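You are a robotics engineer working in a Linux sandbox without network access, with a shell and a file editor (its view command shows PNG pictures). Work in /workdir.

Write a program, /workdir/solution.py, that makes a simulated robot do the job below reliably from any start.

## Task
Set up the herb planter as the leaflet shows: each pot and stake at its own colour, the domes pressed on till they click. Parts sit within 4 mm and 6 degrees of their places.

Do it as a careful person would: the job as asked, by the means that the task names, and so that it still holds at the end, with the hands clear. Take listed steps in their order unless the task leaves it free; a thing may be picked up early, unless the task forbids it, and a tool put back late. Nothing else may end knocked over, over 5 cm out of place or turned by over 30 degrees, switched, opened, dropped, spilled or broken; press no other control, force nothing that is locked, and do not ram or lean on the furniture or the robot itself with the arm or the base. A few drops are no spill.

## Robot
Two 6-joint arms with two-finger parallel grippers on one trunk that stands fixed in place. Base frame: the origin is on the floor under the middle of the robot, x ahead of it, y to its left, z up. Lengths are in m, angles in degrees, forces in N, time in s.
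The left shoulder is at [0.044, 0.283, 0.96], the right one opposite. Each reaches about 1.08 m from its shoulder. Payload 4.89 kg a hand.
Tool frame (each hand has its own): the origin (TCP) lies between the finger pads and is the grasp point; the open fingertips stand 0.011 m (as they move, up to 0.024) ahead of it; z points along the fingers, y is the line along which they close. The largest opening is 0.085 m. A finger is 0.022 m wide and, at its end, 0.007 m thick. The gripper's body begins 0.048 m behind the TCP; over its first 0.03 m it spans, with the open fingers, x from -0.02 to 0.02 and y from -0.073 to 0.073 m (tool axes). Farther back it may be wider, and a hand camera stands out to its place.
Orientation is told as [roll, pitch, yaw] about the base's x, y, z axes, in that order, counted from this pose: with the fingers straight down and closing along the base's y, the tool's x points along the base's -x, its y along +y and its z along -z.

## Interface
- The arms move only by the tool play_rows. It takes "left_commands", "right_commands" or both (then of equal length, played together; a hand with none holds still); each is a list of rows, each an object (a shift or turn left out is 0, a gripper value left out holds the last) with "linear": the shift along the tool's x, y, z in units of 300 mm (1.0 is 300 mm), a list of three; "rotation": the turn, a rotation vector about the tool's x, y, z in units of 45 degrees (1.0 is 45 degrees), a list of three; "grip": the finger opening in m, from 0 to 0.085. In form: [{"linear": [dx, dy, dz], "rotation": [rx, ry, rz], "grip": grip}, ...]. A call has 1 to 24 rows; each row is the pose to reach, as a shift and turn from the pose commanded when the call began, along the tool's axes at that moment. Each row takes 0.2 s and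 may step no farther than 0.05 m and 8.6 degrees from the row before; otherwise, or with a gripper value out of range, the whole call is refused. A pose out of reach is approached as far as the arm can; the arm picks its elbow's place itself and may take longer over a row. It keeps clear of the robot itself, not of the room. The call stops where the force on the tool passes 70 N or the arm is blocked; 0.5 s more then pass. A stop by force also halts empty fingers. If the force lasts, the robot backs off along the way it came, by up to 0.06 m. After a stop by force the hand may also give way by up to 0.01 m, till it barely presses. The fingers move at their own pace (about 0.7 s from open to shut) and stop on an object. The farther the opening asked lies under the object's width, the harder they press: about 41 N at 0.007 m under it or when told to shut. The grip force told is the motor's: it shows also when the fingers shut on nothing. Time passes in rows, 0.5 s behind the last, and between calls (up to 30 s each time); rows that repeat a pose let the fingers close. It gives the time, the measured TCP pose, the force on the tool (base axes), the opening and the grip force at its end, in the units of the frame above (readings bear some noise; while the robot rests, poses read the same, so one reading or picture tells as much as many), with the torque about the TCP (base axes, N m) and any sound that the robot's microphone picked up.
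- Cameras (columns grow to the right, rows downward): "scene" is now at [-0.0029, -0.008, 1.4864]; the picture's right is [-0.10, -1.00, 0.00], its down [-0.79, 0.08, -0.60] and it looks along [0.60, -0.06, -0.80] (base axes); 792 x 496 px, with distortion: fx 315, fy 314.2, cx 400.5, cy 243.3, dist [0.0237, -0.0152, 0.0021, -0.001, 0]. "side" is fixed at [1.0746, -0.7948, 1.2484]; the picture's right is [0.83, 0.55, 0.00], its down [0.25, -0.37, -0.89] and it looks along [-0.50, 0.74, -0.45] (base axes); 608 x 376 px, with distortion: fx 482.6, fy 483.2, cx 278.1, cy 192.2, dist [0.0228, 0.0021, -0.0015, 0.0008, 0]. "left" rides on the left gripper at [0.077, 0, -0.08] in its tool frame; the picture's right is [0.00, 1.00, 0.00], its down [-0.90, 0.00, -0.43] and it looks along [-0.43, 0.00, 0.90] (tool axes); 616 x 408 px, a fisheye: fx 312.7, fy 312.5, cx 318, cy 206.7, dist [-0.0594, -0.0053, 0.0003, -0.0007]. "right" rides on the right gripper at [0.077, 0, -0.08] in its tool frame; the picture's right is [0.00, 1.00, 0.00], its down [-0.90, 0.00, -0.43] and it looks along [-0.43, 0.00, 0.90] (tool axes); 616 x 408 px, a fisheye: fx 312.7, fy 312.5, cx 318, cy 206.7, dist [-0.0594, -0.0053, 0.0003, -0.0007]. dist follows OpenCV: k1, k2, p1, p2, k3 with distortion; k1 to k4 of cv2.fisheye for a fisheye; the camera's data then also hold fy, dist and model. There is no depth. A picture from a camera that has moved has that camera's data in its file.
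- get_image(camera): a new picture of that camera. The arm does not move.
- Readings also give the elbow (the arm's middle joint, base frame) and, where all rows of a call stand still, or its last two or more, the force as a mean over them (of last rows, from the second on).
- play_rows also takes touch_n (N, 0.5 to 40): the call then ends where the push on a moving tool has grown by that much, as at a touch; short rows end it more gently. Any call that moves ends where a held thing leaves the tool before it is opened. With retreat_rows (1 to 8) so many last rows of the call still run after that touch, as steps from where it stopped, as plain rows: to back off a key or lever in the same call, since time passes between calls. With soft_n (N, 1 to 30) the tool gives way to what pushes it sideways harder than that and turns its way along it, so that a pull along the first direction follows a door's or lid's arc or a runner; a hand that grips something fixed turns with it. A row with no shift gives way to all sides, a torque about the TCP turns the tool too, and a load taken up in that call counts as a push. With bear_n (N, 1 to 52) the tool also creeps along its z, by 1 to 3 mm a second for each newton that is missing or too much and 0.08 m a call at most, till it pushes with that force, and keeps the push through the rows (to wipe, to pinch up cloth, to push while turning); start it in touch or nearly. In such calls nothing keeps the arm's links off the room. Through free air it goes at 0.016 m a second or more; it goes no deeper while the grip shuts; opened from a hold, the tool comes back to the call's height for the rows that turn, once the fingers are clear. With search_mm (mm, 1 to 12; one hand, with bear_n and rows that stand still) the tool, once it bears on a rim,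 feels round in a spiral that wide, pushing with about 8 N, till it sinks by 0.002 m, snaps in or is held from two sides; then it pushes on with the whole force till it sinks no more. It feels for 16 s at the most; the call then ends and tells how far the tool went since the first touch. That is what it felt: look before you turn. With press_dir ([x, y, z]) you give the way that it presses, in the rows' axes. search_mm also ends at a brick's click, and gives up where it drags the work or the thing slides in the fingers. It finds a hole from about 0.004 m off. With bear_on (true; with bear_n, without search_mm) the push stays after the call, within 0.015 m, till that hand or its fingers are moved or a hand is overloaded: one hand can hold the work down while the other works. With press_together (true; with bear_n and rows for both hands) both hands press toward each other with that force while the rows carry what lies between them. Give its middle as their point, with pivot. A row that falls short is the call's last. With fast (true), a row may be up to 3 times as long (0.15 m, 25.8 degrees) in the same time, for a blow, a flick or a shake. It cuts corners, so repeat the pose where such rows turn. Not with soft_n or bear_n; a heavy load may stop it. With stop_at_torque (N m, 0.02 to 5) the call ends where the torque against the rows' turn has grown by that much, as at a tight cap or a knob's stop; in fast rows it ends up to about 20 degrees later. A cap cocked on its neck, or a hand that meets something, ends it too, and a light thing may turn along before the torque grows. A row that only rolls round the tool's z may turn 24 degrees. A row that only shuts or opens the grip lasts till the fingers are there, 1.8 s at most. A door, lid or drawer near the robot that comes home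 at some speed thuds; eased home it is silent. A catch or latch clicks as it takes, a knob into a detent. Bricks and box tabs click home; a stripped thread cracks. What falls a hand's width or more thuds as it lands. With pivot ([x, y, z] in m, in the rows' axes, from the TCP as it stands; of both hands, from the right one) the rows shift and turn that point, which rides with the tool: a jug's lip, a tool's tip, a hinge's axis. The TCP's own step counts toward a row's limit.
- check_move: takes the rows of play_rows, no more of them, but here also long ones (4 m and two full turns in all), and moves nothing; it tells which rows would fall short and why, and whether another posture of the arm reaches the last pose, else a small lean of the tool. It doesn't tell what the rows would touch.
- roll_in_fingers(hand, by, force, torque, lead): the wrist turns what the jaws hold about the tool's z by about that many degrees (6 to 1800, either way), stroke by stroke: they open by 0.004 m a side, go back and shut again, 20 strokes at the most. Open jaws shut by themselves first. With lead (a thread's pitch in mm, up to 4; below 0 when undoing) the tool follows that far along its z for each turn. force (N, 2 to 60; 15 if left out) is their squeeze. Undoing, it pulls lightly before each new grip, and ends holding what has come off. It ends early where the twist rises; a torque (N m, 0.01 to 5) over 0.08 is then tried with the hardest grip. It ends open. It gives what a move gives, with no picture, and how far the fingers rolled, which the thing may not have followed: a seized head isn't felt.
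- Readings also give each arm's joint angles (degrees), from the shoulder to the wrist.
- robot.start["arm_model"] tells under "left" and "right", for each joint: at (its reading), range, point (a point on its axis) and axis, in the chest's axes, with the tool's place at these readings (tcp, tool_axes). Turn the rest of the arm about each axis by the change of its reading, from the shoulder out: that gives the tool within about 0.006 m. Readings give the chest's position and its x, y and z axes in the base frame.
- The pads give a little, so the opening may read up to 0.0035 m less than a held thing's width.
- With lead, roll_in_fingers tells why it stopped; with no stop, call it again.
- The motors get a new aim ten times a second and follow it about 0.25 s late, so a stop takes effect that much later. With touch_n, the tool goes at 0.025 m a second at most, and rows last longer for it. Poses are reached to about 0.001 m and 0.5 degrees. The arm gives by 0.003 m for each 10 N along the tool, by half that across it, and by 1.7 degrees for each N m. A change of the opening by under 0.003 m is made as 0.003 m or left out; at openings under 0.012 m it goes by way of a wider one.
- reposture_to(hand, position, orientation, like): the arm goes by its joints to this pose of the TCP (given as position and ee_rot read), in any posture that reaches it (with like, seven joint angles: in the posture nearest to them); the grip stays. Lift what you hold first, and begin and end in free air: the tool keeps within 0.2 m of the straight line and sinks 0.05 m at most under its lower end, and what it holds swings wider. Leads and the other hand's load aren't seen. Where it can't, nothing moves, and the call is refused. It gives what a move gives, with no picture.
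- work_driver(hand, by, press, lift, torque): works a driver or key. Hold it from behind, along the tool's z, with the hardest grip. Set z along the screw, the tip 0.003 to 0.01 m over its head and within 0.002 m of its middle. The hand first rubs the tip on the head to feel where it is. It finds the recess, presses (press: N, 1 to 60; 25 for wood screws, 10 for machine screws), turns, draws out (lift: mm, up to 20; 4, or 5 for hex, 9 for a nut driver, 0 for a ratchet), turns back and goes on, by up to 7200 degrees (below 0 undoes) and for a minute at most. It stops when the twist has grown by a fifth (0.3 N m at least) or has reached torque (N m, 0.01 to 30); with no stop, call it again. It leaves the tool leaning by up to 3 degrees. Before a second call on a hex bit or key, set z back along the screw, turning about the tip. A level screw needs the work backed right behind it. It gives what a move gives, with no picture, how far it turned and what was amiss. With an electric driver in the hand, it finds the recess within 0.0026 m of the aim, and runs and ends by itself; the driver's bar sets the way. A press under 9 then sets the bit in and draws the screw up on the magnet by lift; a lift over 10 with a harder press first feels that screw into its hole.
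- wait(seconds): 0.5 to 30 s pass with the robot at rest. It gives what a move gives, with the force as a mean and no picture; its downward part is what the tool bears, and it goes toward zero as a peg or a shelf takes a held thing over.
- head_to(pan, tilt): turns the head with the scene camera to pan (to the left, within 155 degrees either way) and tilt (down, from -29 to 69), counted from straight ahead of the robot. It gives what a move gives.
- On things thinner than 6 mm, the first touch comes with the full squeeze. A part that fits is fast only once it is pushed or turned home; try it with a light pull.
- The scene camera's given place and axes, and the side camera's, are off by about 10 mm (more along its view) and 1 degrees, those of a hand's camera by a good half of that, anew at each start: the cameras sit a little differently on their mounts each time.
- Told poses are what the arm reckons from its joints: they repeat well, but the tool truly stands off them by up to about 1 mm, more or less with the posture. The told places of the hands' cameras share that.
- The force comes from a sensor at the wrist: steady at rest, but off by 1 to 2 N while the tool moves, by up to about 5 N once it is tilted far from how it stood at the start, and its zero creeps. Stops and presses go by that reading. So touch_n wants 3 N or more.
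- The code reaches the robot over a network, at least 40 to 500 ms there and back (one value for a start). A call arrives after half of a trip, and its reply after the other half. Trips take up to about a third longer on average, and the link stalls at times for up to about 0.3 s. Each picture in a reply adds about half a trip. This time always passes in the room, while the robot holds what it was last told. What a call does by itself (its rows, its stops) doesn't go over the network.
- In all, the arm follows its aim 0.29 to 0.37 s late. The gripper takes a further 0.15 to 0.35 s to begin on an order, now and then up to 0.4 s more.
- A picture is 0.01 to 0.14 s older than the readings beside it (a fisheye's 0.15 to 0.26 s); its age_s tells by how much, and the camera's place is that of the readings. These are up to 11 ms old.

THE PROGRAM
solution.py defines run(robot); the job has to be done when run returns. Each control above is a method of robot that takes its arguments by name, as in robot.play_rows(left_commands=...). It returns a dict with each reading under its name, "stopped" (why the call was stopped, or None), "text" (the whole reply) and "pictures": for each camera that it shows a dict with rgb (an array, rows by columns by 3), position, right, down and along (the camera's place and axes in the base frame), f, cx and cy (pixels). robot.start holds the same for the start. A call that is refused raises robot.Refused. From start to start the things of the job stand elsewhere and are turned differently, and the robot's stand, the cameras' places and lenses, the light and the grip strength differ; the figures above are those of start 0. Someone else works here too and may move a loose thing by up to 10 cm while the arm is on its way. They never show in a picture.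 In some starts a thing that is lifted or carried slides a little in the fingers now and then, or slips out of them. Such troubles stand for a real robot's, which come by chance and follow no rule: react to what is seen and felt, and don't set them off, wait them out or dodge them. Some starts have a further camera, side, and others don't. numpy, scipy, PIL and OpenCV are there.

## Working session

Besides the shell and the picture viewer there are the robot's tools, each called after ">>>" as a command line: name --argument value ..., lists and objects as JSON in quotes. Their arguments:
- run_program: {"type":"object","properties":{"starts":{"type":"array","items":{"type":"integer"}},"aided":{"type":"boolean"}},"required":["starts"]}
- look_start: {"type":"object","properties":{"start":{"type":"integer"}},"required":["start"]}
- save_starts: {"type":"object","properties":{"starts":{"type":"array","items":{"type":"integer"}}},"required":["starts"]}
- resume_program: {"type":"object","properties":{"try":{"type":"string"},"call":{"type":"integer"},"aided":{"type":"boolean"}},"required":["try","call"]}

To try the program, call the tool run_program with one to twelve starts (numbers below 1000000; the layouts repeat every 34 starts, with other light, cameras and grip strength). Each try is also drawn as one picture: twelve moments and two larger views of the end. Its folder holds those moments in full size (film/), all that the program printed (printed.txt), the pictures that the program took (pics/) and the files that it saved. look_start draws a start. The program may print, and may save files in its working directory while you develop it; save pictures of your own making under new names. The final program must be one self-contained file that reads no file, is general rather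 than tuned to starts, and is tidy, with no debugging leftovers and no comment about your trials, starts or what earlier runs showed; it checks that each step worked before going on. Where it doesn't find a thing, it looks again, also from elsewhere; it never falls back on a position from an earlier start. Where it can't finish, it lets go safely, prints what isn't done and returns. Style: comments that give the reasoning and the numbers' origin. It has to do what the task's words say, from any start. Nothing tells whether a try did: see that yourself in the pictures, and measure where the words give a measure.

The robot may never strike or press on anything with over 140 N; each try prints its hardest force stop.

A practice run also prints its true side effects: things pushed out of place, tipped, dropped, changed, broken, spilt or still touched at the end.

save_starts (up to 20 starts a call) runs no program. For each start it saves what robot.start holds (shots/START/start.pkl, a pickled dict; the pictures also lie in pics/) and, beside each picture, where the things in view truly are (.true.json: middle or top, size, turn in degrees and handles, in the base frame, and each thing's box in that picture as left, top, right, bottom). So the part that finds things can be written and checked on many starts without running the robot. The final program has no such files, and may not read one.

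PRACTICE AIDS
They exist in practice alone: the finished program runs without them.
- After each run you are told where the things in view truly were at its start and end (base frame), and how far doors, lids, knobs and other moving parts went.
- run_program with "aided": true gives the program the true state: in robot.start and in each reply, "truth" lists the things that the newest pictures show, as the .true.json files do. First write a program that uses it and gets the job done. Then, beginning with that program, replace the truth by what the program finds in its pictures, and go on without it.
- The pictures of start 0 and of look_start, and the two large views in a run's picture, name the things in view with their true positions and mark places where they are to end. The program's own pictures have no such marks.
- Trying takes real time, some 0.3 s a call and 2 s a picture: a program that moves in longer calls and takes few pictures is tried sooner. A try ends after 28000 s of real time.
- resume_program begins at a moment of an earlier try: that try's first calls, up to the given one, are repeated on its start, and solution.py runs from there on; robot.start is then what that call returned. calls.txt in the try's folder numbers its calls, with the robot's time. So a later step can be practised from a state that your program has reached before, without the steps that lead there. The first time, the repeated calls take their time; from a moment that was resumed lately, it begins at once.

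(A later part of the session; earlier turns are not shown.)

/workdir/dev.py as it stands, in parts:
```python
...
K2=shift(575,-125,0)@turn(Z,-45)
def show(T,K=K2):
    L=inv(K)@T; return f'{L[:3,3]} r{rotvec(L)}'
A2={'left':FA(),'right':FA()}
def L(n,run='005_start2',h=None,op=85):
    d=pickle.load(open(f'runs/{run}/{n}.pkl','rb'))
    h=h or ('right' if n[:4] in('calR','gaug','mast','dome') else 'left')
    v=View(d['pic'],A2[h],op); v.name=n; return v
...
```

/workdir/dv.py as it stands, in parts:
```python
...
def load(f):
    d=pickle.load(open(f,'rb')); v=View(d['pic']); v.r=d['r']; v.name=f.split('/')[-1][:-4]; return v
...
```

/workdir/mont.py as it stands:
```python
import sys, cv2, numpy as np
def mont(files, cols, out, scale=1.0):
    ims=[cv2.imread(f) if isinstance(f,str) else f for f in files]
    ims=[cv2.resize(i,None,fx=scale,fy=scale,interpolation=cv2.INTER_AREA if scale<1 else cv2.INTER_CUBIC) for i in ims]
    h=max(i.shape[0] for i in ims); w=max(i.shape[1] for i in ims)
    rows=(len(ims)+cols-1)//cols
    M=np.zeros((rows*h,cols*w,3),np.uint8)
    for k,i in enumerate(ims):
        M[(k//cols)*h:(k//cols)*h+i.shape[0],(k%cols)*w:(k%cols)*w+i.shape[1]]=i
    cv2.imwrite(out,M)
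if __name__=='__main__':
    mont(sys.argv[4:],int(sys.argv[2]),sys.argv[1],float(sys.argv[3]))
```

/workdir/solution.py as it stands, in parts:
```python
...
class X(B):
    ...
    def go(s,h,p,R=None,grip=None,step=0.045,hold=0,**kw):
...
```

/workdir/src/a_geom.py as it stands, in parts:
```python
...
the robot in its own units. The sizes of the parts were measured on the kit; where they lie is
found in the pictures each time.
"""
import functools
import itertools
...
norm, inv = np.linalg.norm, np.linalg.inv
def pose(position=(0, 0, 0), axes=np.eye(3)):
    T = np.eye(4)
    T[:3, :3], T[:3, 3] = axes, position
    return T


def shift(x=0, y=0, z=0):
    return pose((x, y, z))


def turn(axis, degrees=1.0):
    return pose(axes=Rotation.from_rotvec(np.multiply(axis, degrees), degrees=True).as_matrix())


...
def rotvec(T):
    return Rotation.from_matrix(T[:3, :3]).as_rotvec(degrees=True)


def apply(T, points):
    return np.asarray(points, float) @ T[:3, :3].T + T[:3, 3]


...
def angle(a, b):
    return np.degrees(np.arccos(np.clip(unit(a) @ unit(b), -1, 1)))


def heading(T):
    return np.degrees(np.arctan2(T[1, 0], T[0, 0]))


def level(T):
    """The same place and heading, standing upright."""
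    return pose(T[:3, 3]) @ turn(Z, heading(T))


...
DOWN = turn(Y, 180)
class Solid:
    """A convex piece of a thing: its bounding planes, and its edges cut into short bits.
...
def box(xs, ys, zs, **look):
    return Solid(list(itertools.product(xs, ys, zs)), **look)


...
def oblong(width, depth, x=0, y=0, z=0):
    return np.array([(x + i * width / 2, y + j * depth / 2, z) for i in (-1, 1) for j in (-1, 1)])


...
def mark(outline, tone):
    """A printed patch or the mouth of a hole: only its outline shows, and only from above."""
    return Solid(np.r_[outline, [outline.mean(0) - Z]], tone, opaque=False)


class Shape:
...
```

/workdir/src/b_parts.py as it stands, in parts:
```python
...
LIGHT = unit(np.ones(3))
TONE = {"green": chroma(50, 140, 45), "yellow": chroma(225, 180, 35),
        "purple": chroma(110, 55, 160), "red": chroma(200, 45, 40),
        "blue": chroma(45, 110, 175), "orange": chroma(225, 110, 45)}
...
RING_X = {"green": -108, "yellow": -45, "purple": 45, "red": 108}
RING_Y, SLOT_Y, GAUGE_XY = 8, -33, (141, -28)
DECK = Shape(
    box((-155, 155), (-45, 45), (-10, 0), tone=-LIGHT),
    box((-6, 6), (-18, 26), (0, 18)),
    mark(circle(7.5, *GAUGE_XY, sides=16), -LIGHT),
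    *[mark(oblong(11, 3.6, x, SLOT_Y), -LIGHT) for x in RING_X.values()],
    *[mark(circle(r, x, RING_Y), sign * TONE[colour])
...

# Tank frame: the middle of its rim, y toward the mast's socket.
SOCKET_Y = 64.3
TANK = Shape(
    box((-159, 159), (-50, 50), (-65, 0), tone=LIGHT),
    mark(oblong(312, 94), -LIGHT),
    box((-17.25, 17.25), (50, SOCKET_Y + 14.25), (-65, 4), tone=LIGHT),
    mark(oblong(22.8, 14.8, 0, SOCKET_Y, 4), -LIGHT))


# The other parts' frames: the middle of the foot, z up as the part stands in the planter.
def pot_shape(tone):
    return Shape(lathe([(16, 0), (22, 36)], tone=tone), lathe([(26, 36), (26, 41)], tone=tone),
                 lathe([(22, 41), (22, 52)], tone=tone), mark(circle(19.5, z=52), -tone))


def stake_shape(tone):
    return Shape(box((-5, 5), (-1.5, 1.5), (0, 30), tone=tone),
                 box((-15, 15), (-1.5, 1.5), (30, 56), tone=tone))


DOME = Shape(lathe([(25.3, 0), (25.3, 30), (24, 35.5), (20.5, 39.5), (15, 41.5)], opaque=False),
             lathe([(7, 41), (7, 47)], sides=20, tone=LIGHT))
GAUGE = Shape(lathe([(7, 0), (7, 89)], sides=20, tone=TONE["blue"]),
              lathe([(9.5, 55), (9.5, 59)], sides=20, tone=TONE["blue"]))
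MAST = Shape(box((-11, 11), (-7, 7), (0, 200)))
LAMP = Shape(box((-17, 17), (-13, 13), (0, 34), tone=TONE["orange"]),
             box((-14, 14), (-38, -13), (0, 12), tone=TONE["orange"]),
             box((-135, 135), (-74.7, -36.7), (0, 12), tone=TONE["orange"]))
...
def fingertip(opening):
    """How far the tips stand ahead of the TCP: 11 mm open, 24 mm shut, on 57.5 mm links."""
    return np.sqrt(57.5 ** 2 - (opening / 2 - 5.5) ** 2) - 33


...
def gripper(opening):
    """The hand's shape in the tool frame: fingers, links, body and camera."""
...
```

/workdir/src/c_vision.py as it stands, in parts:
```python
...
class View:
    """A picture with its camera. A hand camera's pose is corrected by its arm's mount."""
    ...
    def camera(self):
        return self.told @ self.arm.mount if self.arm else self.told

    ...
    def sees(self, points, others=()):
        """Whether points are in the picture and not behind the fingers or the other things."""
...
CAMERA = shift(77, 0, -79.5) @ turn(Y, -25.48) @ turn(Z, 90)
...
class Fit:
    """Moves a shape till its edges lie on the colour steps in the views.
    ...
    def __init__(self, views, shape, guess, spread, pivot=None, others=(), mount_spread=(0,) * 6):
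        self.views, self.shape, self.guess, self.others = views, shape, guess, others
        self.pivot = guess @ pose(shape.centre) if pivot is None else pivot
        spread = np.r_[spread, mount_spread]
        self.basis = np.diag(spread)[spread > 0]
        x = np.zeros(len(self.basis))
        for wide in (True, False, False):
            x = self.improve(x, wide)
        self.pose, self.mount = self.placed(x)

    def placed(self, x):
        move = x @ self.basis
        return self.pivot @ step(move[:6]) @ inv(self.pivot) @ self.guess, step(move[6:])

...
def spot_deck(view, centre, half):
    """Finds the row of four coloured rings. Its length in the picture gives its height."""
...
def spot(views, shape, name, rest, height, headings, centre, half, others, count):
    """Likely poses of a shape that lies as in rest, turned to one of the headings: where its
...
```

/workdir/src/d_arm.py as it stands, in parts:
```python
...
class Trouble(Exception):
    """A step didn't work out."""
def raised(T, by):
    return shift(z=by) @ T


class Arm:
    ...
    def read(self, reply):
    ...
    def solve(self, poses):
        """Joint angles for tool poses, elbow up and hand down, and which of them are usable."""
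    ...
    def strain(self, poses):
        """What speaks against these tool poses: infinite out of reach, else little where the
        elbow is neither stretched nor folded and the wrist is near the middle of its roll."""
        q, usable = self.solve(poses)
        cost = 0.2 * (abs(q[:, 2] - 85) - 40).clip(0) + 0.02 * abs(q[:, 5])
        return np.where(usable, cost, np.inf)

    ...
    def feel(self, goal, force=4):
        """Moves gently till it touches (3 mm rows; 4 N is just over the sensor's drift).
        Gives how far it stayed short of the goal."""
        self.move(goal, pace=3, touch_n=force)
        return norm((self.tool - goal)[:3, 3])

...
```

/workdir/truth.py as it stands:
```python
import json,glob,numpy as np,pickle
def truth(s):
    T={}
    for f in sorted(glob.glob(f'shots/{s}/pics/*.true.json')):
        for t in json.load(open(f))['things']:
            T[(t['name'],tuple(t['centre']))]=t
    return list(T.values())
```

```bash
cd /workdir; cat > t6.py <<'EOF'
from dev import *
h,c='right','R'
V=[L(f'cal{c}{k}') for k in range(11)]
for v in V:
    T=inv(K2)@v.told@inv(CAMERA); print(v.name,T[:3,3],rotvec(T@inv(DOWN)))
full=A2[h].mount.copy(); P=apply(inv(CAMERA),[[0,0,20],[0,0,90]])
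rng=np.random.default_rng(0)
for k in range(14):
    idx=sorted(rng.choice(11,6,replace=False)); A2[h].mount=np.eye(4)
    f=Fit([V[i] for i in idx],DECK,K2@shift(3,2,771),(4,4,4,.01,.01,1),mount_spread=(4,4,4,.6,.6,.6))
    print([int(i) for i in idx],(apply(f.mount,P)-apply(full,P)).ravel(),show(f.pose))
EOF
python3 t6.py
```

```text
calR0 [ -0.4   84.01 945.16] [-19.64  19.68  88.36]
calR1 [ -0.09  10.83 944.24] [-0.13 -0.07 89.94]
calR2 [ -0.07 -30.55 928.34] [ 11.67 -11.78  89.36]
calR3 [-39.54  49.68 944.29] [ 0.11 -0.14 -0.03]
calR4 [ 34.01  49.98 955.46] [-0.17 24.91  0.13]
calR5 [ 38.8   49.64 944.06] [ -0.05  -0.22 179.99]
calR6 [-34.13  49.79 954.8 ] [-38.96  -0.17 175.69]
calR7 [-27.86  21.91 943.79] [-0.1  -0.12 45.06]
calR8 [ 26.85  22.2  944.21] [  0.15   0.08 134.98]
calR9 [-80.07   6.61 852.2 ] [-7.76  7.72 89.98]
calR10 [ 79.92   6.47 852.2 ] [-7.77  7.71 89.97]
[0, 2, 3, 4, 5, 7] [ 0.31 -0.31  0.07  0.22 -0.23  0.1 ] [  0.27  -0.01 768.57] r[ 0.   -0.   -0.16]
[3, 4, 5, 6, 7, 8] [ 0.03 -0.24 -0.04 -0.03 -0.15 -0.  ] [  0.52  -0.04 768.69] r[ 0.   -0.    0.09]
[0, 3, 4, 5, 7, 10] [ 0.17 -0.45  0.28  0.18 -0.34  0.33] [  0.12   0.   768.51] r[ 0.  -0.  -0.3]
[0, 2, 4, 5, 8, 10] [ 0.01 -0.18  0.27  0.03 -0.15  0.28] [  0.19   0.04 768.6 ] r[ 0.   -0.   -0.19]
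[0, 2, 4, 5, 6, 7] [ 0.3  -0.33  0.02  0.21 -0.23  0.07] [  0.31  -0.   768.58] r[ 0.   -0.   -0.09]
[2, 5, 6, 7, 8, 9] [ 0.13  0.01 -0.32  0.12  0.06 -0.3 ] [  0.24  -0.09 769.04] r[ 0.   0.  -0.1]
[3, 4, 5, 6, 9, 10] [ 0.    0.15 -0.09 -0.01  0.12 -0.11] [  0.31   0.04 768.98] r[ 0.    0.   -0.08]
[2, 3, 5, 6, 9, 10] [ 0.02  0.14 -0.05  0.01  0.12 -0.07] [  0.3    0.04 768.95] r[ 0.    0.   -0.09]
[2, 4, 7, 8, 9, 10] [ 0.06  0.01 -0.03  0.01 -0.   -0.04] [  0.31  -0.1  768.95] r[ 0.    0.   -0.09]
[2, 4, 6, 8, 9, 10] [-0.02  0.16  0.08 -0.03  0.12  0.05] [  0.31   0.04 768.88] r[ 0.   -0.   -0.08]
[1, 3, 4, 6, 8, 10] [-0.16 -0.14  0.19 -0.09 -0.09  0.21] [  0.3    0.   768.76] r[ 0.    0.   -0.16]
[0, 1, 2, 6, 8, 10] [-0.19  0.09  0.32 -0.13  0.05  0.3 ] [  0.35   0.09 768.69] r[ 0.   -0.   -0.11]
[0, 1, 4, 5, 6, 8] [-0.12 -0.21  0.25 -0.05 -0.16  0.28] [  0.24   0.01 768.44] r[ 0.   -0.   -0.15]
[2, 3, 4, 5, 9, 10] [0.04 0.12 0.05 0.01 0.08 0.02] [  0.3    0.02 768.86] r[ 0.    0.   -0.08]
```

```bash
cd /workdir; python3 - <<'EOF'
s=open('src/b_parts.py').read()
a=s.index("# Tank frame"); b=s.index("# The other parts' frames")
s=s[:a]+'''# Tank frame: the middle of its rim, y toward the mast's socket.
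SOCKET_Y = 64.3
TANK = Shape(
    *[box((-159, 159), (47 * s, 50 * s), (-65, 0), tone=LIGHT) for s in (-1, 1)],
    *[box((156 * s, 159 * s), (-47, 47), (-65, 0), tone=LIGHT) for s in (-1, 1)],
    box((-17.25, 17.25), (50, SOCKET_Y + 14.25), (-65, 4), tone=LIGHT),
    mark(oblong(22.8, 14.8, 0, SOCKET_Y, 4), -LIGHT))
# The leaflet leans behind the kit; the hands keep out of this wedge (tank frame).
LEAFLET = Shape(Solid([(x, y, z) for x in (-240, 240) for y, z in ((245, -70), (350, 230), (360, -70))]))


'''+s[b:]
s+='''# ------------------------------------------------------------------------------- the parts

Grasp = collections.namedtuple("Grasp", "tool width squeeze cost")


def grasps(point, bite, width, closing, leans, give=85, cost=0):
    """Tool poses in a part's frame whose fingertips reach bite mm past a point. The fingers
    close along the part's y turned by closing, and are asked to shut give mm under the width."""
    return [Grasp(shift(*point) @ turn(Z, closing + flip) @ turn(Y, lean) @ DOWN
                  @ shift(z=bite - fingertip(width)), width, max(0, width - give),
                  cost + 0.2 * abs(lean))
            for lean in leans for flip in (0, 180)]


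@dataclasses.dataclass(eq=False)
class Part:
    name: str
    shape: Shape
    cue: str            # what it stands out by in a picture
    rest: np.ndarray    # how it lies on the board, from the board's top
    cut: float          # a height over the board at which its outline is plain
    tilt: float         # how far it may lean from that
    base: "Part" = None  # what it goes into
    seat: np.ndarray = None  # its place in the base's frame
    depth: float = 0    # its way from the first possible touch to the seat
    hover: float = 0    # a height over the seat from which its foot and the hole both show
    play: tuple = ()    # half its clearance along x and y
    grasps: list = ()
    twins: tuple = (np.eye(4),)  # the turns that leave it looking the same
    pose: np.ndarray = None
    views: list = ()    # the views that show it at that pose
    placed: bool = False

    @property
    def centre(self):
        return apply(self.pose, self.shape.centre)

    @property
    def goal(self):
        return self.base.pose @ self.seat


ROUND = tuple(turn(Z, a) for a in range(0, 180, 15))  # grasps come in half-turned pairs


def make_parts():
    """The tank, then the parts in the order of the leaflet."""
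    flat = np.eye(4)
    tank = Part("tank", TANK, "light", shift(z=65), 63, 0.1)
    deck = Part("deck", DECK, "dark", shift(z=18), 16, 0.2, tank, shift(z=1), 9, 25, (1, 2),
                grasps((0, 2, 10), 6, 12, 90, (0, -12, 12)))
    pots = [Part(f"{colour} pot", pot_shape(TONE[colour]), colour, flat, 39, 3,
                 deck, shift(x, RING_Y, -36), 36, 50, (1, 1),
                 grasps((0, 0, 47), 5, 44, 0, (0,), give=3), ROUND)
            for colour, x in RING_X.items()]
    # A dome has to pass over the seedling, 29 mm above the pot's flange.
    domes = [Part(f"dome for the {colour} pot", DOME, "light", flat, 25, 10,
                  deck, shift(x, RING_Y, 5), 11, 42, (1, 1),
                  grasps((0, 0, 26), 9, 50, 0, range(-45, 46, 15), give=3), ROUND)
             for colour, x in RING_X.items()]
    # Held by their edges, the stakes leave the fingers room beside the domes.
    stakes = [Part(f"{colour} stake", stake_shape(TONE[colour]), colour, flat, 45, 1,
                   deck, shift(x, SLOT_Y, -30), 30, 42, (0.5, 0.3),
                   grasps((0, 0, 47), 7, 30, 90, (0, -15, 15), give=3))
              for colour, x in RING_X.items()]
    gauge = Part("gauge", GAUGE, "blue", flat, 70, 1, deck, shift(*GAUGE_XY, -55), 55, 67, (0.45, 0.45),
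                 grasps((0, 0, 81), 7, 14, 0, (0, -15, 15, -30, 30)), ROUND)
    # Taken at 45 degrees, the lying mast stands upright after half a roll of the wrist.
    mast = Part("mast", MAST, "dark", shift(z=15) @ turn(X, 90), 20, 0.3,
                tank, shift(0, SOCKET_Y, -35), 39, 51, (0.4, 0.4),
                grasps((0, 0, 135), 5, 22, 90, (-45,)), (flat, shift(z=200) @ turn(X, 180)))
    # Closing across the bar, the flat pads carry the lamp's overhang.
    lamp = Part("lamp", LAMP, "orange", flat, 10, 0.5, mast, shift(z=169), 31, 80, (0.4, 0.4),
                grasps((0, 0, 24), 9, 26, 0, (0, -15, 15)))
    return [tank, deck, *pots, *domes, *stakes, gauge, mast, lamp]


'''
open('src/b_parts.py','w').write(s)
s=open('src/a_geom.py').read()
s=s.replace("import functools","import collections\nimport dataclasses\nimport functools")
open('src/a_geom.py','w').write(s)
EOF
cat > src/e_job.py <<'EOF'
# ----------------------------------------------------------------------------------- the job

SEEN = 0.25  # a fit's support is 0.35 to 0.6 on the thing itself, and under 0.2 on clutter


def note(*what):
    pass


def gap(a, Ta, b, Tb):
    """About how far two shapes are apart."""
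    move = inv(Tb) @ Ta
    if norm(apply(move, a.centre) - b.centre) > a.radius + b.radius:
        return np.inf
    return min(b.distance(apply(move, a.points[::2])).min(),
               a.distance(apply(inv(move), b.points[::3])).min())


class Job:
    def __init__(self, robot):
        self.robot = robot
        self.arms = [Arm(robot, side) for side in ("left", "right")]
        self.parts = make_parts()
        self.tank, self.deck = self.parts[:2]
        self.active = None
        self.board = None
        self.survey_views = []

    # -- where things are

    def others(self, *but):
        return [(p.shape, p.pose) for p in self.parts if p.pose is not None and p not in but]

    def ceiling(self):
        """A height above everything: 100 mm covers all parts as they lie on the board."""
        return max([self.board + 100] + [apply(T, s.points)[:, 2].max() for s, T in self.others()])

    def room(self, tool, opening, *but):
        """The least room that the hand has in this pose."""
        hand = gripper(int(opening))
        things = self.others(*but)
        if self.tank.pose is not None:
            things.append((LEAFLET, self.tank.pose))
        floor = apply(tool, hand.points)[:, 2].min() - self.board
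        return min([floor + 3] + [gap(hand, tool, shape, T) for shape, T in things])

    def choose(self, arm, tools, costs, opening, *but):
        """Of these tool poses the best that the arm reaches, also from above, with its cost."""
        lifted = [raised(T, 100) for T in tools]
        costs = costs + arm.strain(tools) + np.where(arm.solve(lifted)[1], 0, np.inf)
        best, found = np.inf, None
        for k in np.argsort(costs):
            if costs[k] >= best:
                break
            room = self.room(tools[k], opening, *but)
            cost = costs[k] + 0.5 * max(0, 7 - room) ** 2
            if room > 0.5 and cost < best:
                best, found = cost, tools[k]
        return best, found

    # -- moving about

    def park(self, arm):
        """Raises the hand and swings it out to its own side, clear of the other arm's work."""
        side = np.sign(arm.pivots[0, 1])
        home = shift(*arm.pivots[0, :2], self.board + 450) @ turn(Z, 45 * side) @ shift(420) @ DOWN
        arm.travel(home, self.board + 400)

    def use(self, arm):
        if arm is not self.active:
            if self.active:
                self.park(self.active)
            self.active = arm

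    def travel(self, arm, goal, held=None, **options):
        self.use(arm)
        points = gripper(int(arm.opening)).points
        if held:
            points = np.r_[points, apply(held[1], held[0].shape.points)]
        below = max(-(points @ T[2, :3]).min() for T in (arm.tool, goal))
        arm.travel(goal, self.ceiling() + 20 + below, **options)

    def look_at(self, point, distance, like=None, arms=None):
        """Takes a picture of a point from above, with the tool turned about as in like."""
        # 15 degrees off the tool's axis the point shows well, and above the fingers.
        back = inv(shift(*CAMERA[:3, 3]) @ turn(Y, -15) @ shift(z=distance))
        tools = [shift(*point) @ turn(Z, yaw) @ turn(Y, lean) @ DOWN @ turn(Y, -15) @ back
                 for yaw in range(0, 360, 15) for lean in range(-40, 41, 20)]
        options = []
        for arm in arms or self.arms:
            costs = np.array([0.1 * norm(rotvec(inv(like) @ T)) if like is not None else
                              0.2 * angle(T[:3, 2], -Z) + 0.02 * norm(rotvec(inv(arm.tool) @ T))
                              for T in tools])
            options.append((*self.choose(arm, tools, costs + 4 * (arm is not self.active), 85), arm))
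        _, tool, arm = min(options, key=lambda option: option[0])
        if tool is None:
            return None
        self.travel(arm, tool, settle=3, grip=85)
        return arm.look()

    # -- finding things

    def find_deck(self):
        """The head looks for the deck, first as it stands, then with the arms out of the way."""
        pictures = self.robot.start["pictures"]
        for pan in (None, 0, -30, 30):
            if pan is not None:
                self.robot.head_to(pan=pan, tilt=50)
                pictures = self.robot.get_image(camera="scene")["pictures"]
            # All that the arms reach, at about the height of a table.
            self.deck.pose = spot_deck(View(pictures["scene"]), (550, 0, 760), 750)
            self.board = 760 if self.deck.pose is None else self.deck.pose[2, 3] - 18
            if pan is None:
                for arm in self.arms:
                    self.park(arm)
            if self.deck.pose is not None:
                return
        raise Trouble("the deck isn't to be seen")

    def calibrate(self, arm):
        """Finds how the hand's camera sits on its mount, from the deck seen from all round.
        Turns about the vertical show the sideways error, leans the error along the tool."""
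        deck = self.deck
        view = self.look_at(deck.centre, 320, arms=[arm])
        found = view and spot_deck(view, deck.centre, 300)
        if found is None:
            return False
        deck.pose = Fit([view], DECK, found, (3, 3, 6, 0, 0, 1)).pose
        views = [view]
        for yaw, lean, distance in ((90, 20, 210), (90, -20, 190), (180, 20, 220), (180, -20, 220),
                                    (0, -20, 220), (0, 20, 220), (-90, 0, 190)):
            like = deck.pose @ turn(Z, yaw) @ turn(Y, lean) @ DOWN
            views.append(self.look_at(deck.centre, distance, like, [arm]))
        views = [v for v in views if v]
        for size in (1, 0.3):  # the task tells of some 6 mm and 0.6 degrees
            fit = Fit(views, DECK, deck.pose, size * np.array((6, 6, 6, 0, 0, 1)),
                      mount_spread=size * np.array((5, 5, 5, 0.6, 0.6, 0.6)))
            deck.pose, arm.mount = fit.pose, arm.mount @ fit.mount
        note("calibrated", deck, fit)
        deck.views, self.board = views[-3:], deck.pose[2, 3] - 18
        return np.median(fit.support) > SEEN

    def survey(self, centre):
        """Pictures of the table all round a place, each spot from at least two of them."""
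        stations = [(-270, -90), (-270, 110), (0, 110), (290, 110), (290, -90), (0, -90)]
        views = [self.look_at(apply(centre, (x, y, 0)), 290) for x, y in stations]
        self.survey_views = [v for v in views if v]

    def measure(self, part, views, guess, size=1.0):
        """Fits a part in the views that show it best; size scales how far the guess may be off."""
        centre = apply(guess, part.shape.centre)
        spread = size * np.array((4, 4, 4, part.tilt, part.tilt, 300 / part.shape.radius))
        return Fit(views, part.shape, guess, spread, pose(centre), self.others(part))

    def find(self, part, views, centre, half):
        """Searches the views for a part, and tells whether it was found."""
        part.pose = None
        turns = range(0, 360, int(500 / part.shape.radius)) if part.twins is not ROUND else [0]
        others = [(TANK, self.tank.pose)] if self.tank.pose is not None else []
        best = SEEN
        for score, guess in spot(views, part.shape, part.cue, raised(part.rest, self.board),
                                 self.board + part.cut, turns, centre, half, others, 8):
            middle = apply(guess, part.shape.centre)
            near = sorted((v for v in views if v.sees(middle[None])[0]),
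                          key=lambda v: norm(v.camera[:3, 3] - middle))[:3]
            taken = any(shape.distance(apply(inv(T), [middle]))[0] < 0 for shape, T in self.others(part))
            if score < 0.02 or taken or not near:
                continue
            fit = self.measure(part, near, guess)
            fit = self.measure(part, near, fit.pose, 0.5)
            note("candidate", part, fit, score)
            if fit.quality + score / 4 > best and fit.quality > SEEN:
                best, found = fit.quality + score / 4, fit
        if best > SEEN:
            part.pose, part.views = found.pose, found.views
            note("found", part, found)
        return part.pose is not None

    # -- handling a part

    def plan(self, part):
        """The arm and grasp that serve both where the part lies and where it has to go."""
        options = []
        for arm, grasp in itertools.product(self.arms, part.grasps):
            cost = grasp.cost + 3 * (arm is not self.active)
            ends = []
            for T, opening in ((part.pose, grasp.width + 16), (part.goal, grasp.width + 8)):
                tools = [T @ twin @ grasp.tool for twin in part.twins]
                leans = np.array([angle(T[:3, 2], -Z) for T in tools])
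                more, tool = self.choose(arm, tools, np.where(leans < 60, 0.05 * leans, np.inf),
                                         opening, part)
                cost += more
                ends.append(tool)
            options.append((cost, arm, grasp, *ends))
        cost, *best = min(options, key=lambda option: option[0])
        if cost == np.inf:
            raise Trouble(f"no grasp reaches the {part.name}")
        note("plan", part, cost, *best)
        return best

    def fetch(self, part):
        """Looks at the part once more from just above, takes it and lifts it."""
        for _ in range(4):
            if part.pose is None:
                self.search(part)
            arm, grasp, pick, place = self.plan(part)
            grip = inv(part.pose) @ pick
            self.travel(arm, pick @ shift(z=-60), settle=3, grip=grasp.width + 16)
            view = arm.look()
            fit = self.measure(part, [view, *part.views], part.pose, 0.5)
            note("hover", part, fit)
            if fit.support[0] < SEEN:
                self.find(part, [view], part.centre, 160)
                continue
            moved = norm(apply(fit.pose, part.shape.centre) - part.centre)
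            part.pose, part.views = fit.pose, fit.views[:4]
            if moved < 4:
                break
        else:
            raise Trouble(f"the {part.name} isn't where it was seen")
        pick = part.pose @ grip
        arm.go(pick @ shift(z=-35))
        if arm.feel(pick, 6) > 3:
            raise Trouble(f"the fingers met something beside the {part.name}")
        arm.go(pick, settle=1)
        arm.grip(grasp.squeeze)
        note("gripped", part, arm)
        self.check_hold(arm, part, grasp)
        arm.go(raised(arm.tool, 50), pace=8)
        self.check_hold(arm, part, grasp)
        part.pose = None
        return arm, grasp, place

    def check_hold(self, arm, part, grasp):
        # The pads give by up to 3.5 mm; empty fingers shut to the opening asked.
        if not max(grasp.width - 4, grasp.squeeze + 1) < arm.opening < grasp.width + 3:
            raise Trouble(f"the {part.name} isn't in the fingers")

    def search(self, part):
        self.survey(level(self.tank.pose) @ shift(z=-65))
        if not self.find(part, self.survey_views, self.tank.centre, 520):
            raise Trouble(f"the {part.name} isn't to be found")

    def insert(self, part, arm, grasp, place):
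        """Brings the held part over its hole, sees how it sits in the fingers, and feels it in."""
        held = inv(grasp.tool)
        seat = inv(part.base.pose) @ place @ held
        self.travel(arm, raised(place, part.hover), (part, held), pace=30, settle=3)
        # Where the hole may lie, seen from the aim: mostly within 0.7 mm, rarely 2 mm or more.
        line = np.arange(-40, 41) / 10
        offsets = np.stack(np.meshgrid(line, line, indexing="ij"), -1)
        belief = sum(w * np.exp(-(offsets ** 2).sum(-1) / (2 * s * s)) for w, s in ((1, 0.7), (0.02, 2)))
        for peck in range(60):
            self.check_hold(arm, part, grasp)
            if peck % 12 == 0:
                if peck:
                    arm.go(raised(arm.tool, part.hover - part.depth), settle=3)
                view = arm.look()
                # In the fingers a part can only slide along the pads and turn between them.
                fit = Fit([view], part.shape, arm.tool @ held, (2, 0.3, 2, 0.3, 3, 0.7), arm.tool,
                          self.others(part))
                note("held", part, fit, arm, held)
                if fit.quality < SEEN:
                    raise Trouble(f"the {part.name} doesn't show in the fingers")
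                held = inv(arm.tool) @ fit.pose
                self.refresh(part.base, [view], [(part.shape, fit.pose)])
            chance = ndimage.uniform_filter(belief, [int(20 * p) + 1 for p in part.play])
            offset = offsets[np.unravel_index(chance.argmax(), chance.shape)]
            aim = part.base.pose @ shift(*offset) @ seat @ inv(held)
            arm.go(raised(aim, part.depth + 3), pace=10, settle=1)
            arm.go(raised(aim, part.depth + 3), settle=1)
            arm.feel(raised(aim, -3))
            miss = (inv(part.base.pose) @ arm.tool @ held)[:3, 3] - seat[:3, 3]
            note("peck", part, offset, miss, arm)
            if miss[2] < part.depth - 3:
                break
            belief *= 1 - 0.85 * (abs(offsets - miss[:2]) < part.play).all(-1)
            arm.go(raised(arm.tool, 3))
        else:
            raise Trouble(f"the {part.name} doesn't go in")
        for force in (7, 10):
            if miss[2] > 1.5:
                arm.feel(raised(arm.tool, -miss[2] - 3), force)
                miss = (inv(part.base.pose) @ arm.tool @ held)[:3, 3] - seat[:3, 3]
                note("peck", part, offset, miss, arm)
        part.pose = arm.tool @ held
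        arm.grip(grasp.width + 8)
        arm.go(arm.tool @ shift(z=-60), pace=15, settle=3)

    def refresh(self, part, views, more=()):
        """A fresh measure of something that a part goes into; it may have been nudged."""
        others = self.others(part) + list(more)
        if part.name == "mast":  # it leans by up to 1.2 degrees in its socket
            fit = Fit(views, part.shape, part.pose, (0.4, 0.4, 0.3, 0.8, 0.8, 0.5),
                      part.pose @ shift(z=20), others)
        else:
            fit = Fit(views, part.shape, part.pose, (1, 1, 0.4, 0.1, 0.1, 0.3), part.pose, others)
        note("base", part, fit)
        if fit.quality > SEEN:
            part.pose = fit.pose

    def check(self, part, views):
        """Whether the part is seen to sit in its place."""
        self.refresh(part.base, views)
        fit = Fit(views, part.shape, part.pose, (1.5, 1.5, 1.5, 1.5, 1.5, 1.5), others=self.others(part))
        part.pose = min((fit.pose @ turn(Z, half) @ twin for twin in part.twins for half in (0, 180)
                         if half == 0 or len(part.twins) > 1),
                        key=lambda T: norm(rotvec(inv(part.goal) @ T)))
        error = inv(part.goal) @ part.pose
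        off = norm(apply(error, part.shape.centre) - part.shape.centre)
        note("check", part, fit, error)
        part.views = views
        return fit.quality > SEEN and off < 3.5 and angle(error[:3, 2], Z) < 5

    def click(self, dome, arm):
        """Presses on the knob with shut fingertips till the dome is heard to click."""
        tip = fingertip(0)
        top = level(dome.pose @ shift(z=47))
        tools = [top @ turn(Z, yaw) @ DOWN @ shift(z=-tip) for yaw in range(0, 360, 15)]
        costs = np.array([0.05 * norm(rotvec(inv(arm.tool) @ T)) for T in tools])
        tool = self.choose(arm, tools, costs, 0, dome)[1]
        if tool is None:
            raise Trouble("no hand reaches the dome's knob")
        self.travel(arm, raised(tool, 12), settle=2, grip=0)
        arm.feel(raised(tool, -5))
        for force in (30, 52):  # push fits take 5 to 45 N
            if not any("snap" in line for line in arm.heard):
                arm.move(arm.tool, settle=12, bear_n=force)
                note("pressed", dome, arm, force)
        arm.move(raised(arm.tool, 70), pace=20)
        return any("snap" in line for line in arm.heard)

    def install(self, part):
        for attempt in range(4):
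            try:
                arm, grasp, place = self.fetch(part)
                arm.heard.clear()
                self.insert(part, arm, grasp, place)
                part.placed = self.check(part, [arm.look()])
                if part.placed and part.shape is DOME:
                    part.placed = self.click(part, arm)
                if part.placed:
                    return
                print(f"the {part.name} doesn't sit right")
                return
            except Trouble as trouble:
                print(trouble)
                note("trouble", part)
                arm = self.active
                arm.grip(min(85, arm.opening + 30))
                arm.move(arm.tool @ shift(z=-50), pace=15)
                part.pose = None

    def run(self):
        self.find_deck()
        self.arms = [arm for arm in self.arms if self.calibrate(arm)]
        self.survey(self.deck.pose @ shift(0, 130, -18))
        for part in self.parts:
            if part is not self.deck:
                self.find(part, self.survey_views, apply(self.deck.pose, (0, 130, 0)), 520)
        for part in self.parts[1:]:
            self.install(part)
        self.park(self.active)


def run(robot):
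    Job(robot).run()
EOF
python3 - <<'EOF'
s=open('/workdir/src/c_vision.py').read()
s=s.replace("""        self.pose, self.mount = self.placed(x)
""","""        self.pose, self.mount = self.placed(x)
        self.quality = self.support @ self.seen / max(self.seen.sum(), 6)
""")
open('/workdir/src/c_vision.py','w').write(s)
EOF
cat > src/z_dev.py <<'EOF'


# ---- development hooks
import pickle, time, traceback
np.set_printoptions(suppress=True, precision=1, linewidth=200, floatmode='fixed')
DEV = dict(log=open('log.txt', 'w'), shots=[], events=[], truth={}, t=0, calls=0, job=None, K=None)
NAMES = {'green': 'basil', 'yellow': 'dill', 'purple': 'thyme', 'red': 'cress'}
def _log(*a):
    print(f"[{DEV['calls']} {DEV['t']:.0f}s p{len(DEV['shots'])-1}]", *a, file=DEV['log'], flush=True)
def _true(part, T):
    n = part.name.split()
    key = 'clear dome' if n[0] == 'dome' else {'deck': 'pot deck', 'gauge': 'water gauge', 'mast': 'lamp mast', 'lamp': 'grow lamp', 'tank': 'none'}.get(n[0]) or NAMES[n[0]] + (' seedling pot' if n[1] == 'pot' else ' stake')
    c = apply(T, {'pot': (0, 0, 35), 'deck': (0, 0, 4)}.get(n[-1] if n[0] != 'dome' else '', part.shape.centre))
    m = [x for x in DEV['truth'] if x['name'] == key]
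    if not m: return ''
    x = min(m, key=lambda x: norm(np.multiply(x['centre'], 1e3) - c))
    return f"ERR{DEV['K'][:3, :3].T @ (c - np.multiply(x['centre'], 1e3))} t{x['tilt']} y{x['yaw'] - heading(DEV['K']):.0f}"
def _uv(T):
    L = inv(DEV['K']) @ T
    return f"{L[:3, 3]} t{angle(L[:3, 2], Z):.1f} y{heading(L):.1f}"
def _tool(T):
    L = inv(DEV['K']) @ T
    return f"{L[:3, 3]} r{rotvec(L @ inv(DOWN)).round()}"
def note(what, part, *a):
    if DEV['K'] is None:
        DEV['K'] = shift(z=-DEV['job'].deck.pose[2, 3]) @ level(DEV['job'].deck.pose)
    ev = dict(what=what, part=part.name, shot=len(DEV['shots']) - 1, call=DEV['calls'], poses={p.name: p.pose for p in DEV['job'].parts}, board=DEV['job'].board, K=DEV['K'])
    if a and isinstance(a[0], Fit):
        f = a[0]; ev.update(pose=f.pose, guess=f.guess, views=[getattr(v, 'index', -1) for v in f.views], support=f.support)
        more = ''
        if what == 'held':
            e = inv(a[1].tool) @ f.pose @ inv(a[2]); more = f"slide{e[:3, 3]}{rotvec(e)}"; ev.update(tool=a[1].tool, held=a[2])
        if what == 'check': more = f"off{a[1][:3, 3]}{rotvec(a[1])}"
        if what == 'base': e = inv(part.pose) @ f.pose; more = f"d{e[:3, 3]}{rotvec(e)}"
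        if what == 'candidate': more = f"score {a[1]:.2f}"
        if what == 'calibrated': m = DEV['job'].active.mount; more = f"{m[:3, 3]}{rotvec(m)}"
        _log(what, part.name, _uv(f.pose), f"q{f.quality:.2f}", (f.support * 100).astype(int), more, _true(part, f.pose))
    elif what == 'plan':
        _log(what, part.name, f"cost {a[0]:.1f}", a[1].side, _tool(a[3]), '->', _tool(a[4]))
    elif what == 'peck':
        _log(what, part.name, a[0], a[1], 'F', a[2].force, f'op {a[2].opening:.1f}', a[2].heard)
    elif what in ('gripped', 'pressed'):
        _log(what, part.name, _tool(a[0].tool), 'F', a[0].force, f'op {a[0].opening:.1f}', a[0].heard, *a[1:])
    else:
        _log(what, part.name, *a)
    DEV['events'].append(ev)
_print = print
def print(*a, **k):
    _print(*a, **k)
    if not k: _log('PRINT', *a)
class _Robot:
    def __init__(s, r): s.r, s.start = r, r.start
    def __getattr__(s, n):
        f = getattr(s.r, n)
        if n == 'Refused': return f
        def call(**k):
            r = f(**k); DEV['calls'] += 1; DEV['t'] = r.get('time_s', DEV['t'])
            if r.get('truth'): DEV['truth'] = r['truth']
            if n == 'play_rows':
                extra = [l for l in r['text'].split('\n') if not l.startswith(('time_s', 'left_', 'right_', 'chest', 'head', 'left joints', 'right joints')) and 'changed by as much' not in l]
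                if extra: _log('TEXT', extra)
            if n == 'get_image':
                p = dict(r['pictures'][k['camera']]); name = f"s{len(DEV['shots']):03d}.png"; cv2.imwrite(name, p.pop('rgb')[..., ::-1])
                DEV['shots'].append(dict(pic=p, file=name, camera=k['camera'], truth=r.get('truth')))
            return r
        return call
_look = Arm.look
def look(s):
    v = _look(s); v.index = len(DEV['shots']) - 1; DEV['shots'][-1].update(opening=s.opening, tool=s.tool, mount=s.mount); return v
Arm.look = look
_init = Job.__init__
def init(s, r): DEV['job'] = s; _init(s, r); DEV['arms'] = list(s.arms)
Job.__init__ = init
_run = run
def run(robot):
    t = time.time()
    try: _run(_Robot(robot))
    except Exception: print(traceback.format_exc())
    pickle.dump(dict(shots=DEV['shots'], events=DEV['events'], mounts={a.side: a.mount for a in DEV['arms']}, start={k: v for k, v in robot.start.items() if k != 'pictures'}), open('dev.pkl', 'wb'))
    _print(f"real {time.time() - t:.0f}s cpu {time.process_time():.0f}s shots {len(DEV['shots'])}")
EOF
cat > mkdev.sh <<'EOF'
#!/bin/sh
cd /workdir; cat src/[a-z]_*.py > solution.py
EOF
chmod +x mkdev.sh
cat > t7.py <<'EOF'
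from dev import *
import dev
from truth import truth
class R: pass
NAMES = {'green': 'basil', 'yellow': 'dill', 'purple': 'thyme', 'red': 'cress'}
def setup(s):
    r=R(); r.start=pickle.load(open(f'shots/{s}/start.pkl','rb')); J=Job(r); T=truth(s); J.board=751
    dk=[x for x in T if x['name']=='pot deck'][0]; K=pose(np.multiply(dk['centre'],1e3)*[1,1,0])@turn(Z,dk['yaw'])
    domes=[x for x in T if 'dome' in x['name']]
    for p in J.parts:
        n=p.name.split()
        if n[0]=='tank': p.pose=K@shift(0,132,816); continue
        key = {'deck': 'pot deck', 'gauge': 'water gauge', 'mast': 'lamp mast', 'lamp': 'grow lamp','dome':'x'}.get(n[0]) or NAMES[n[0]] + (' seedling pot' if n[1] == 'pot' else ' stake')
        x=domes.pop() if key=='x' else [x for x in T if x['name']==key][0]
        c=np.array({'pot': (0, 0, 35), 'deck': (0, 0, 4)}.get(n[-1] if n[0] != 'dome' else '', p.shape.centre),float)
        p.pose=pose(np.multiply(x['centre'],1e3))@turn(Z,x['yaw'])@(turn(X,90) if n[0]=='mast' else np.eye(4))@shift(*-c)
    return J,K
if __name__=='__main__':
  import sys
  for s in map(int,sys.argv[1:]):
    J,K=setup(s); out=[]; t=time.time()
    def note(w,p,cost,arm,g,a,b): out.append(f"{p.name[:6]}:{arm.side[0]}{cost:.0f}/{angle(a[:3,2],-Z):.0f}")
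    Job.plan.__globals__['note']=note
    for p in J.parts[1:]:
        try: J.active=J.plan(p)[0]
        except Trouble as e: out.append(str(e).upper())
        p.pose=p.goal
    print(s,f'{time.time()-t:.0f}s',' '.join(out))
EOF
python3 t7.py 2 9 13 0
```

```text
2 12s deck:r11/12 green :r17/0 yellow:r13/0 purple:r5/0 red po:r12/0 dome f:r8/15 dome f:r1/0 dome f:r2/0 dome f:r14/15 green :r19/0 yellow:r35/0 purple:r22/0 red st:l27/0 gauge:r19/0 NO GRASP REACHES THE MAST lamp:l19/15
9 10s deck:l13/12 green :l22/0 yellow:l17/0 NO GRASP REACHES THE PURPLE POT red po:l14/0 dome f:l4/0 dome f:l1/0 dome f:l8/15 dome f:l14/0 NO GRASP REACHES THE GREEN STAKE yellow:r42/0 purple:l30/0 NO GRASP REACHES THE RED STAKE gauge:l15/0 mast:l17/45 NO GRASP REACHES THE LAMP
13 10s deck:l13/12 green :l23/0 NO GRASP REACHES THE YELLOW POT NO GRASP REACHES THE PURPLE POT red po:l15/0 dome f:l2/0 dome f:l1/0 dome f:l7/15 dome f:l14/0 green :l28/0 NO GRASP REACHES THE YELLOW STAKE purple:l27/0 NO GRASP REACHES THE RED STAKE gauge:l16/0 mast:l18/45 lamp:l11/15
0 11s deck:r11/12 green :r16/0 yellow:r13/0 purple:r5/0 red po:r12/0 dome f:r8/15 dome f:r1/0 dome f:r0/0 dome f:r9/15 green :r19/0 yellow:r35/0 purple:r20/0 red st:l27/0 gauge:r19/0 NO GRASP REACHES THE MAST lamp:r14/15
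```

```bash
cd /workdir; cat > t8.py <<'EOF'
from t7 import *
import sys
def why(s,name):
    J,K=setup(s)
    for p in J.parts[1:]:
        if p.name==name: break
        p.pose=p.goal
    print('==',s,name,p.pose[:3,3])
    for g in p.grasps[:2]:
        for tag,T,op in(('pick',p.pose,g.width+16),('place',p.goal,g.width+8)):
            for tw in p.twins[::6 if len(p.twins)>2 else 1]:
                t=T@tw@g.tool
                if t[2,2]>-.4: continue
                h=gripper(op); r=sorted([(round(float(gap(h,t,q.shape,q.pose)),1),q.name) for q in J.parts if q is not p]+[(round(float(gap(h,t,LEAFLET,J.tank.pose)),1),'leaf'),(round(float(apply(t,h.points)[:,2].min()-751),1),'floor')])[:2]
                print(tag,r,[(a.solve([t])[0][0].round().astype(int).tolist(),bool(a.solve([t])[1][0])) for a in J.arms])
why(2,'mast'); why(2,'yellow stake'); why(2,'gauge'); why(13,'purple pot'); why(13,'red stake'); why(9,'lamp')
EOF
python3 t8.py
```

```text
== 2 mast [1017.71  -99.29  766.  ]
pick [(4.6, 'floor'), (16.2, 'leaf')] [([15, 134, 2, -317, 50, 59], False), ([-12, 104, 52, -40, 5, -3], False)]
place [(43.5, 'dome for the purple pot'), (43.7, 'dome for the yellow pot')] [([35, 44, 74, 127, 134, 77], True), ([17, 34, 101, 177, 71, -20], True)]
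pick [(4.6, 'floor'), (37.5, 'gauge')] [([38, 128, 2, 47, 135, -106], False), ([-3, 60, 76, 169, 58, 142], True)]
place [(60.4, 'tank'), (70.1, 'deck')] [([10, 54, 44, 69, 55, -135], True), ([25, 146, 2, -41, 93, 154], False)]
== 2 yellow stake [509. 177. 751.]
pick [(1.4, 'deck'), (9.3, 'tank')] [([13, 20, 121, 141, 90, 58], True), ([43, 45, 76, 121, 90, -2], True)]
place [(0.8, 'yellow pot'), (2.8, 'green pot')] [([28, 38, 83, 121, 90, 73], True), ([24, 35, 89, 124, 90, -21], True)]
pick [(1.4, 'deck'), (10.6, 'tank')] [([13, 20, 121, 141, 90, -122], True), ([43, 45, 76, 121, 90, 178], False)]
place [(0.8, 'green pot'), (0.8, 'yellow pot')] [([28, 38, 83, 121, 90, -107], True), ([24, 35, 89, 124, 90, 159], True)]
== 2 gauge [ 861.  -154.   750.5]
pick [(8.3, 'deck'), (9.6, 'tank')] [([28, 108, 2, -5, 89, -17], False), ([9, 57, 49, 105, 90, 54], True)]
pick [(8.3, 'deck'), (9.2, 'tank')] [([26, 129, 2, -10, 89, 73], False), ([9, 57, 49, 105, 90, -36], True)]
place [(-1.2, 'dome for the red pot'), (3.2, 'red pot')] [([31, 68, 25, 93, 90, -14], True), ([11, 41, 76, 117, 90, 56], True)]
place [(-2.6, 'red stake'), (-0.5, 'dome for the red pot')] [([31, 68, 25, 93, 90, 76], True), ([11, 41, 76, 117, 90, -34], True)]
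pick [(8.3, 'deck'), (9.6, 'tank')] [([27, 116, 2, 28, 90, 163], False), ([9, 57, 49, 105, 90, -126], True)]
pick [(8.3, 'deck'), (9.2, 'tank')] [([28, 87, 27, 65, 90, -107], False), ([9, 57, 48, 105, 90, 144], True)]
place [(-0.5, 'dome for the red pot'), (3.2, 'red pot')] [([31, 68, 25, 93, 90, 166], False), ([11, 41, 76, 117, 90, -124], True)]
place [(-2.6, 'red stake'), (-0.5, 'dome for the red pot')] [([31, 68, 25, 93, 90, -104], True), ([11, 41, 76, 117, 90, 146], True)]
== 13 purple pot [269. 412. 751.]
pick [(10.8, 'yellow stake'), (45.1, 'floor')] [([-38, -34, 164, 131, 90, 66], False), ([67, 61, 45, 106, 90, -37], True)]
pick [(37.0, 'yellow stake'), (39.5, 'red stake')] [([-38, -34, 164, 131, 90, 156], False), ([67, 61, 45, 106, 90, -127], True)]
place [(2.4, 'yellow pot'), (4.4, 'tank')] [([-12, 24, 108, 132, 90, -12], True), ([47, 110, 2, 48, 90, 47], False)]
place [(-0.5, 'deck'), (2.2, 'yellow pot')] [([-12, 24, 108, 132, 90, 78], True), ([47, 110, 2, 48, 90, -43], False)]
pick [(10.8, 'yellow stake'), (33.9, 'red stake')] [([-38, -34, 164, 131, 90, -114], False), ([67, 61, 45, 106, 90, 143], True)]
pick [(37.0, 'yellow stake'), (45.1, 'floor')] [([-38, -34, 164, 131, 90, -24], False), ([67, 61, 45, 106, 90, 53], True)]
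place [(4.4, 'tank'), (7.4, 'deck')] [([-12, 24, 108, 132, 90, 168], False), ([47, 110, 2, 48, 90, -133], False)]
place [(-0.5, 'deck'), (2.2, 'yellow pot')] [([-12, 24, 108, 132, 90, -102], True), ([47, 110, 2, 48, 90, 137], False)]
== 13 red stake [335. 483. 751.]
pick [(1.8, 'deck'), (9.3, 'tank')] [([-41, -10, 155, 145, 90, 49], False), ([65, 75, 24, 90, 90, -25], False)]
place [(0.8, 'red pot'), (2.8, 'purple pot')] [([-7, 31, 96, 126, 90, 83], True), ([42, 125, 2, 17, 50, -12], False)]
pick [(10.6, 'tank'), (41.9, 'floor')] [([-41, -10, 155, 145, 90, -131], False), ([65, 75, 23, 90, 90, 155], False)]
place [(0.8, 'purple pot'), (0.8, 'red pot')] [([-7, 31, 96, 127, 90, -97], True), ([44, 144, 2, -12, 54, 171], False)]
== 9 lamp [609.08 479.17 751.  ]
pick [(-14.9, 'mast'), (-9.0, 'tank')] [([-20, 27, 115, 142, 90, 162], True), ([52, 89, 10, -239, 95, -126], False)]
place [(10.0, 'mast'), (120.5, 'deck')] [([-14, 8, 105, 113, 90, -14], True), ([47, 110, 27, -59, 42, -16], False)]
pick [(-14.9, 'mast'), (-9.0, 'tank')] [([-20, 27, 115, 142, 90, -18], True), ([52, 90, 10, -239, 92, 55], False)]
place [(10.0, 'mast'), (120.5, 'deck')] [([-14, 8, 105, 113, 90, 166], False), ([51, 109, 77, -111, 55, 162], False)]
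```

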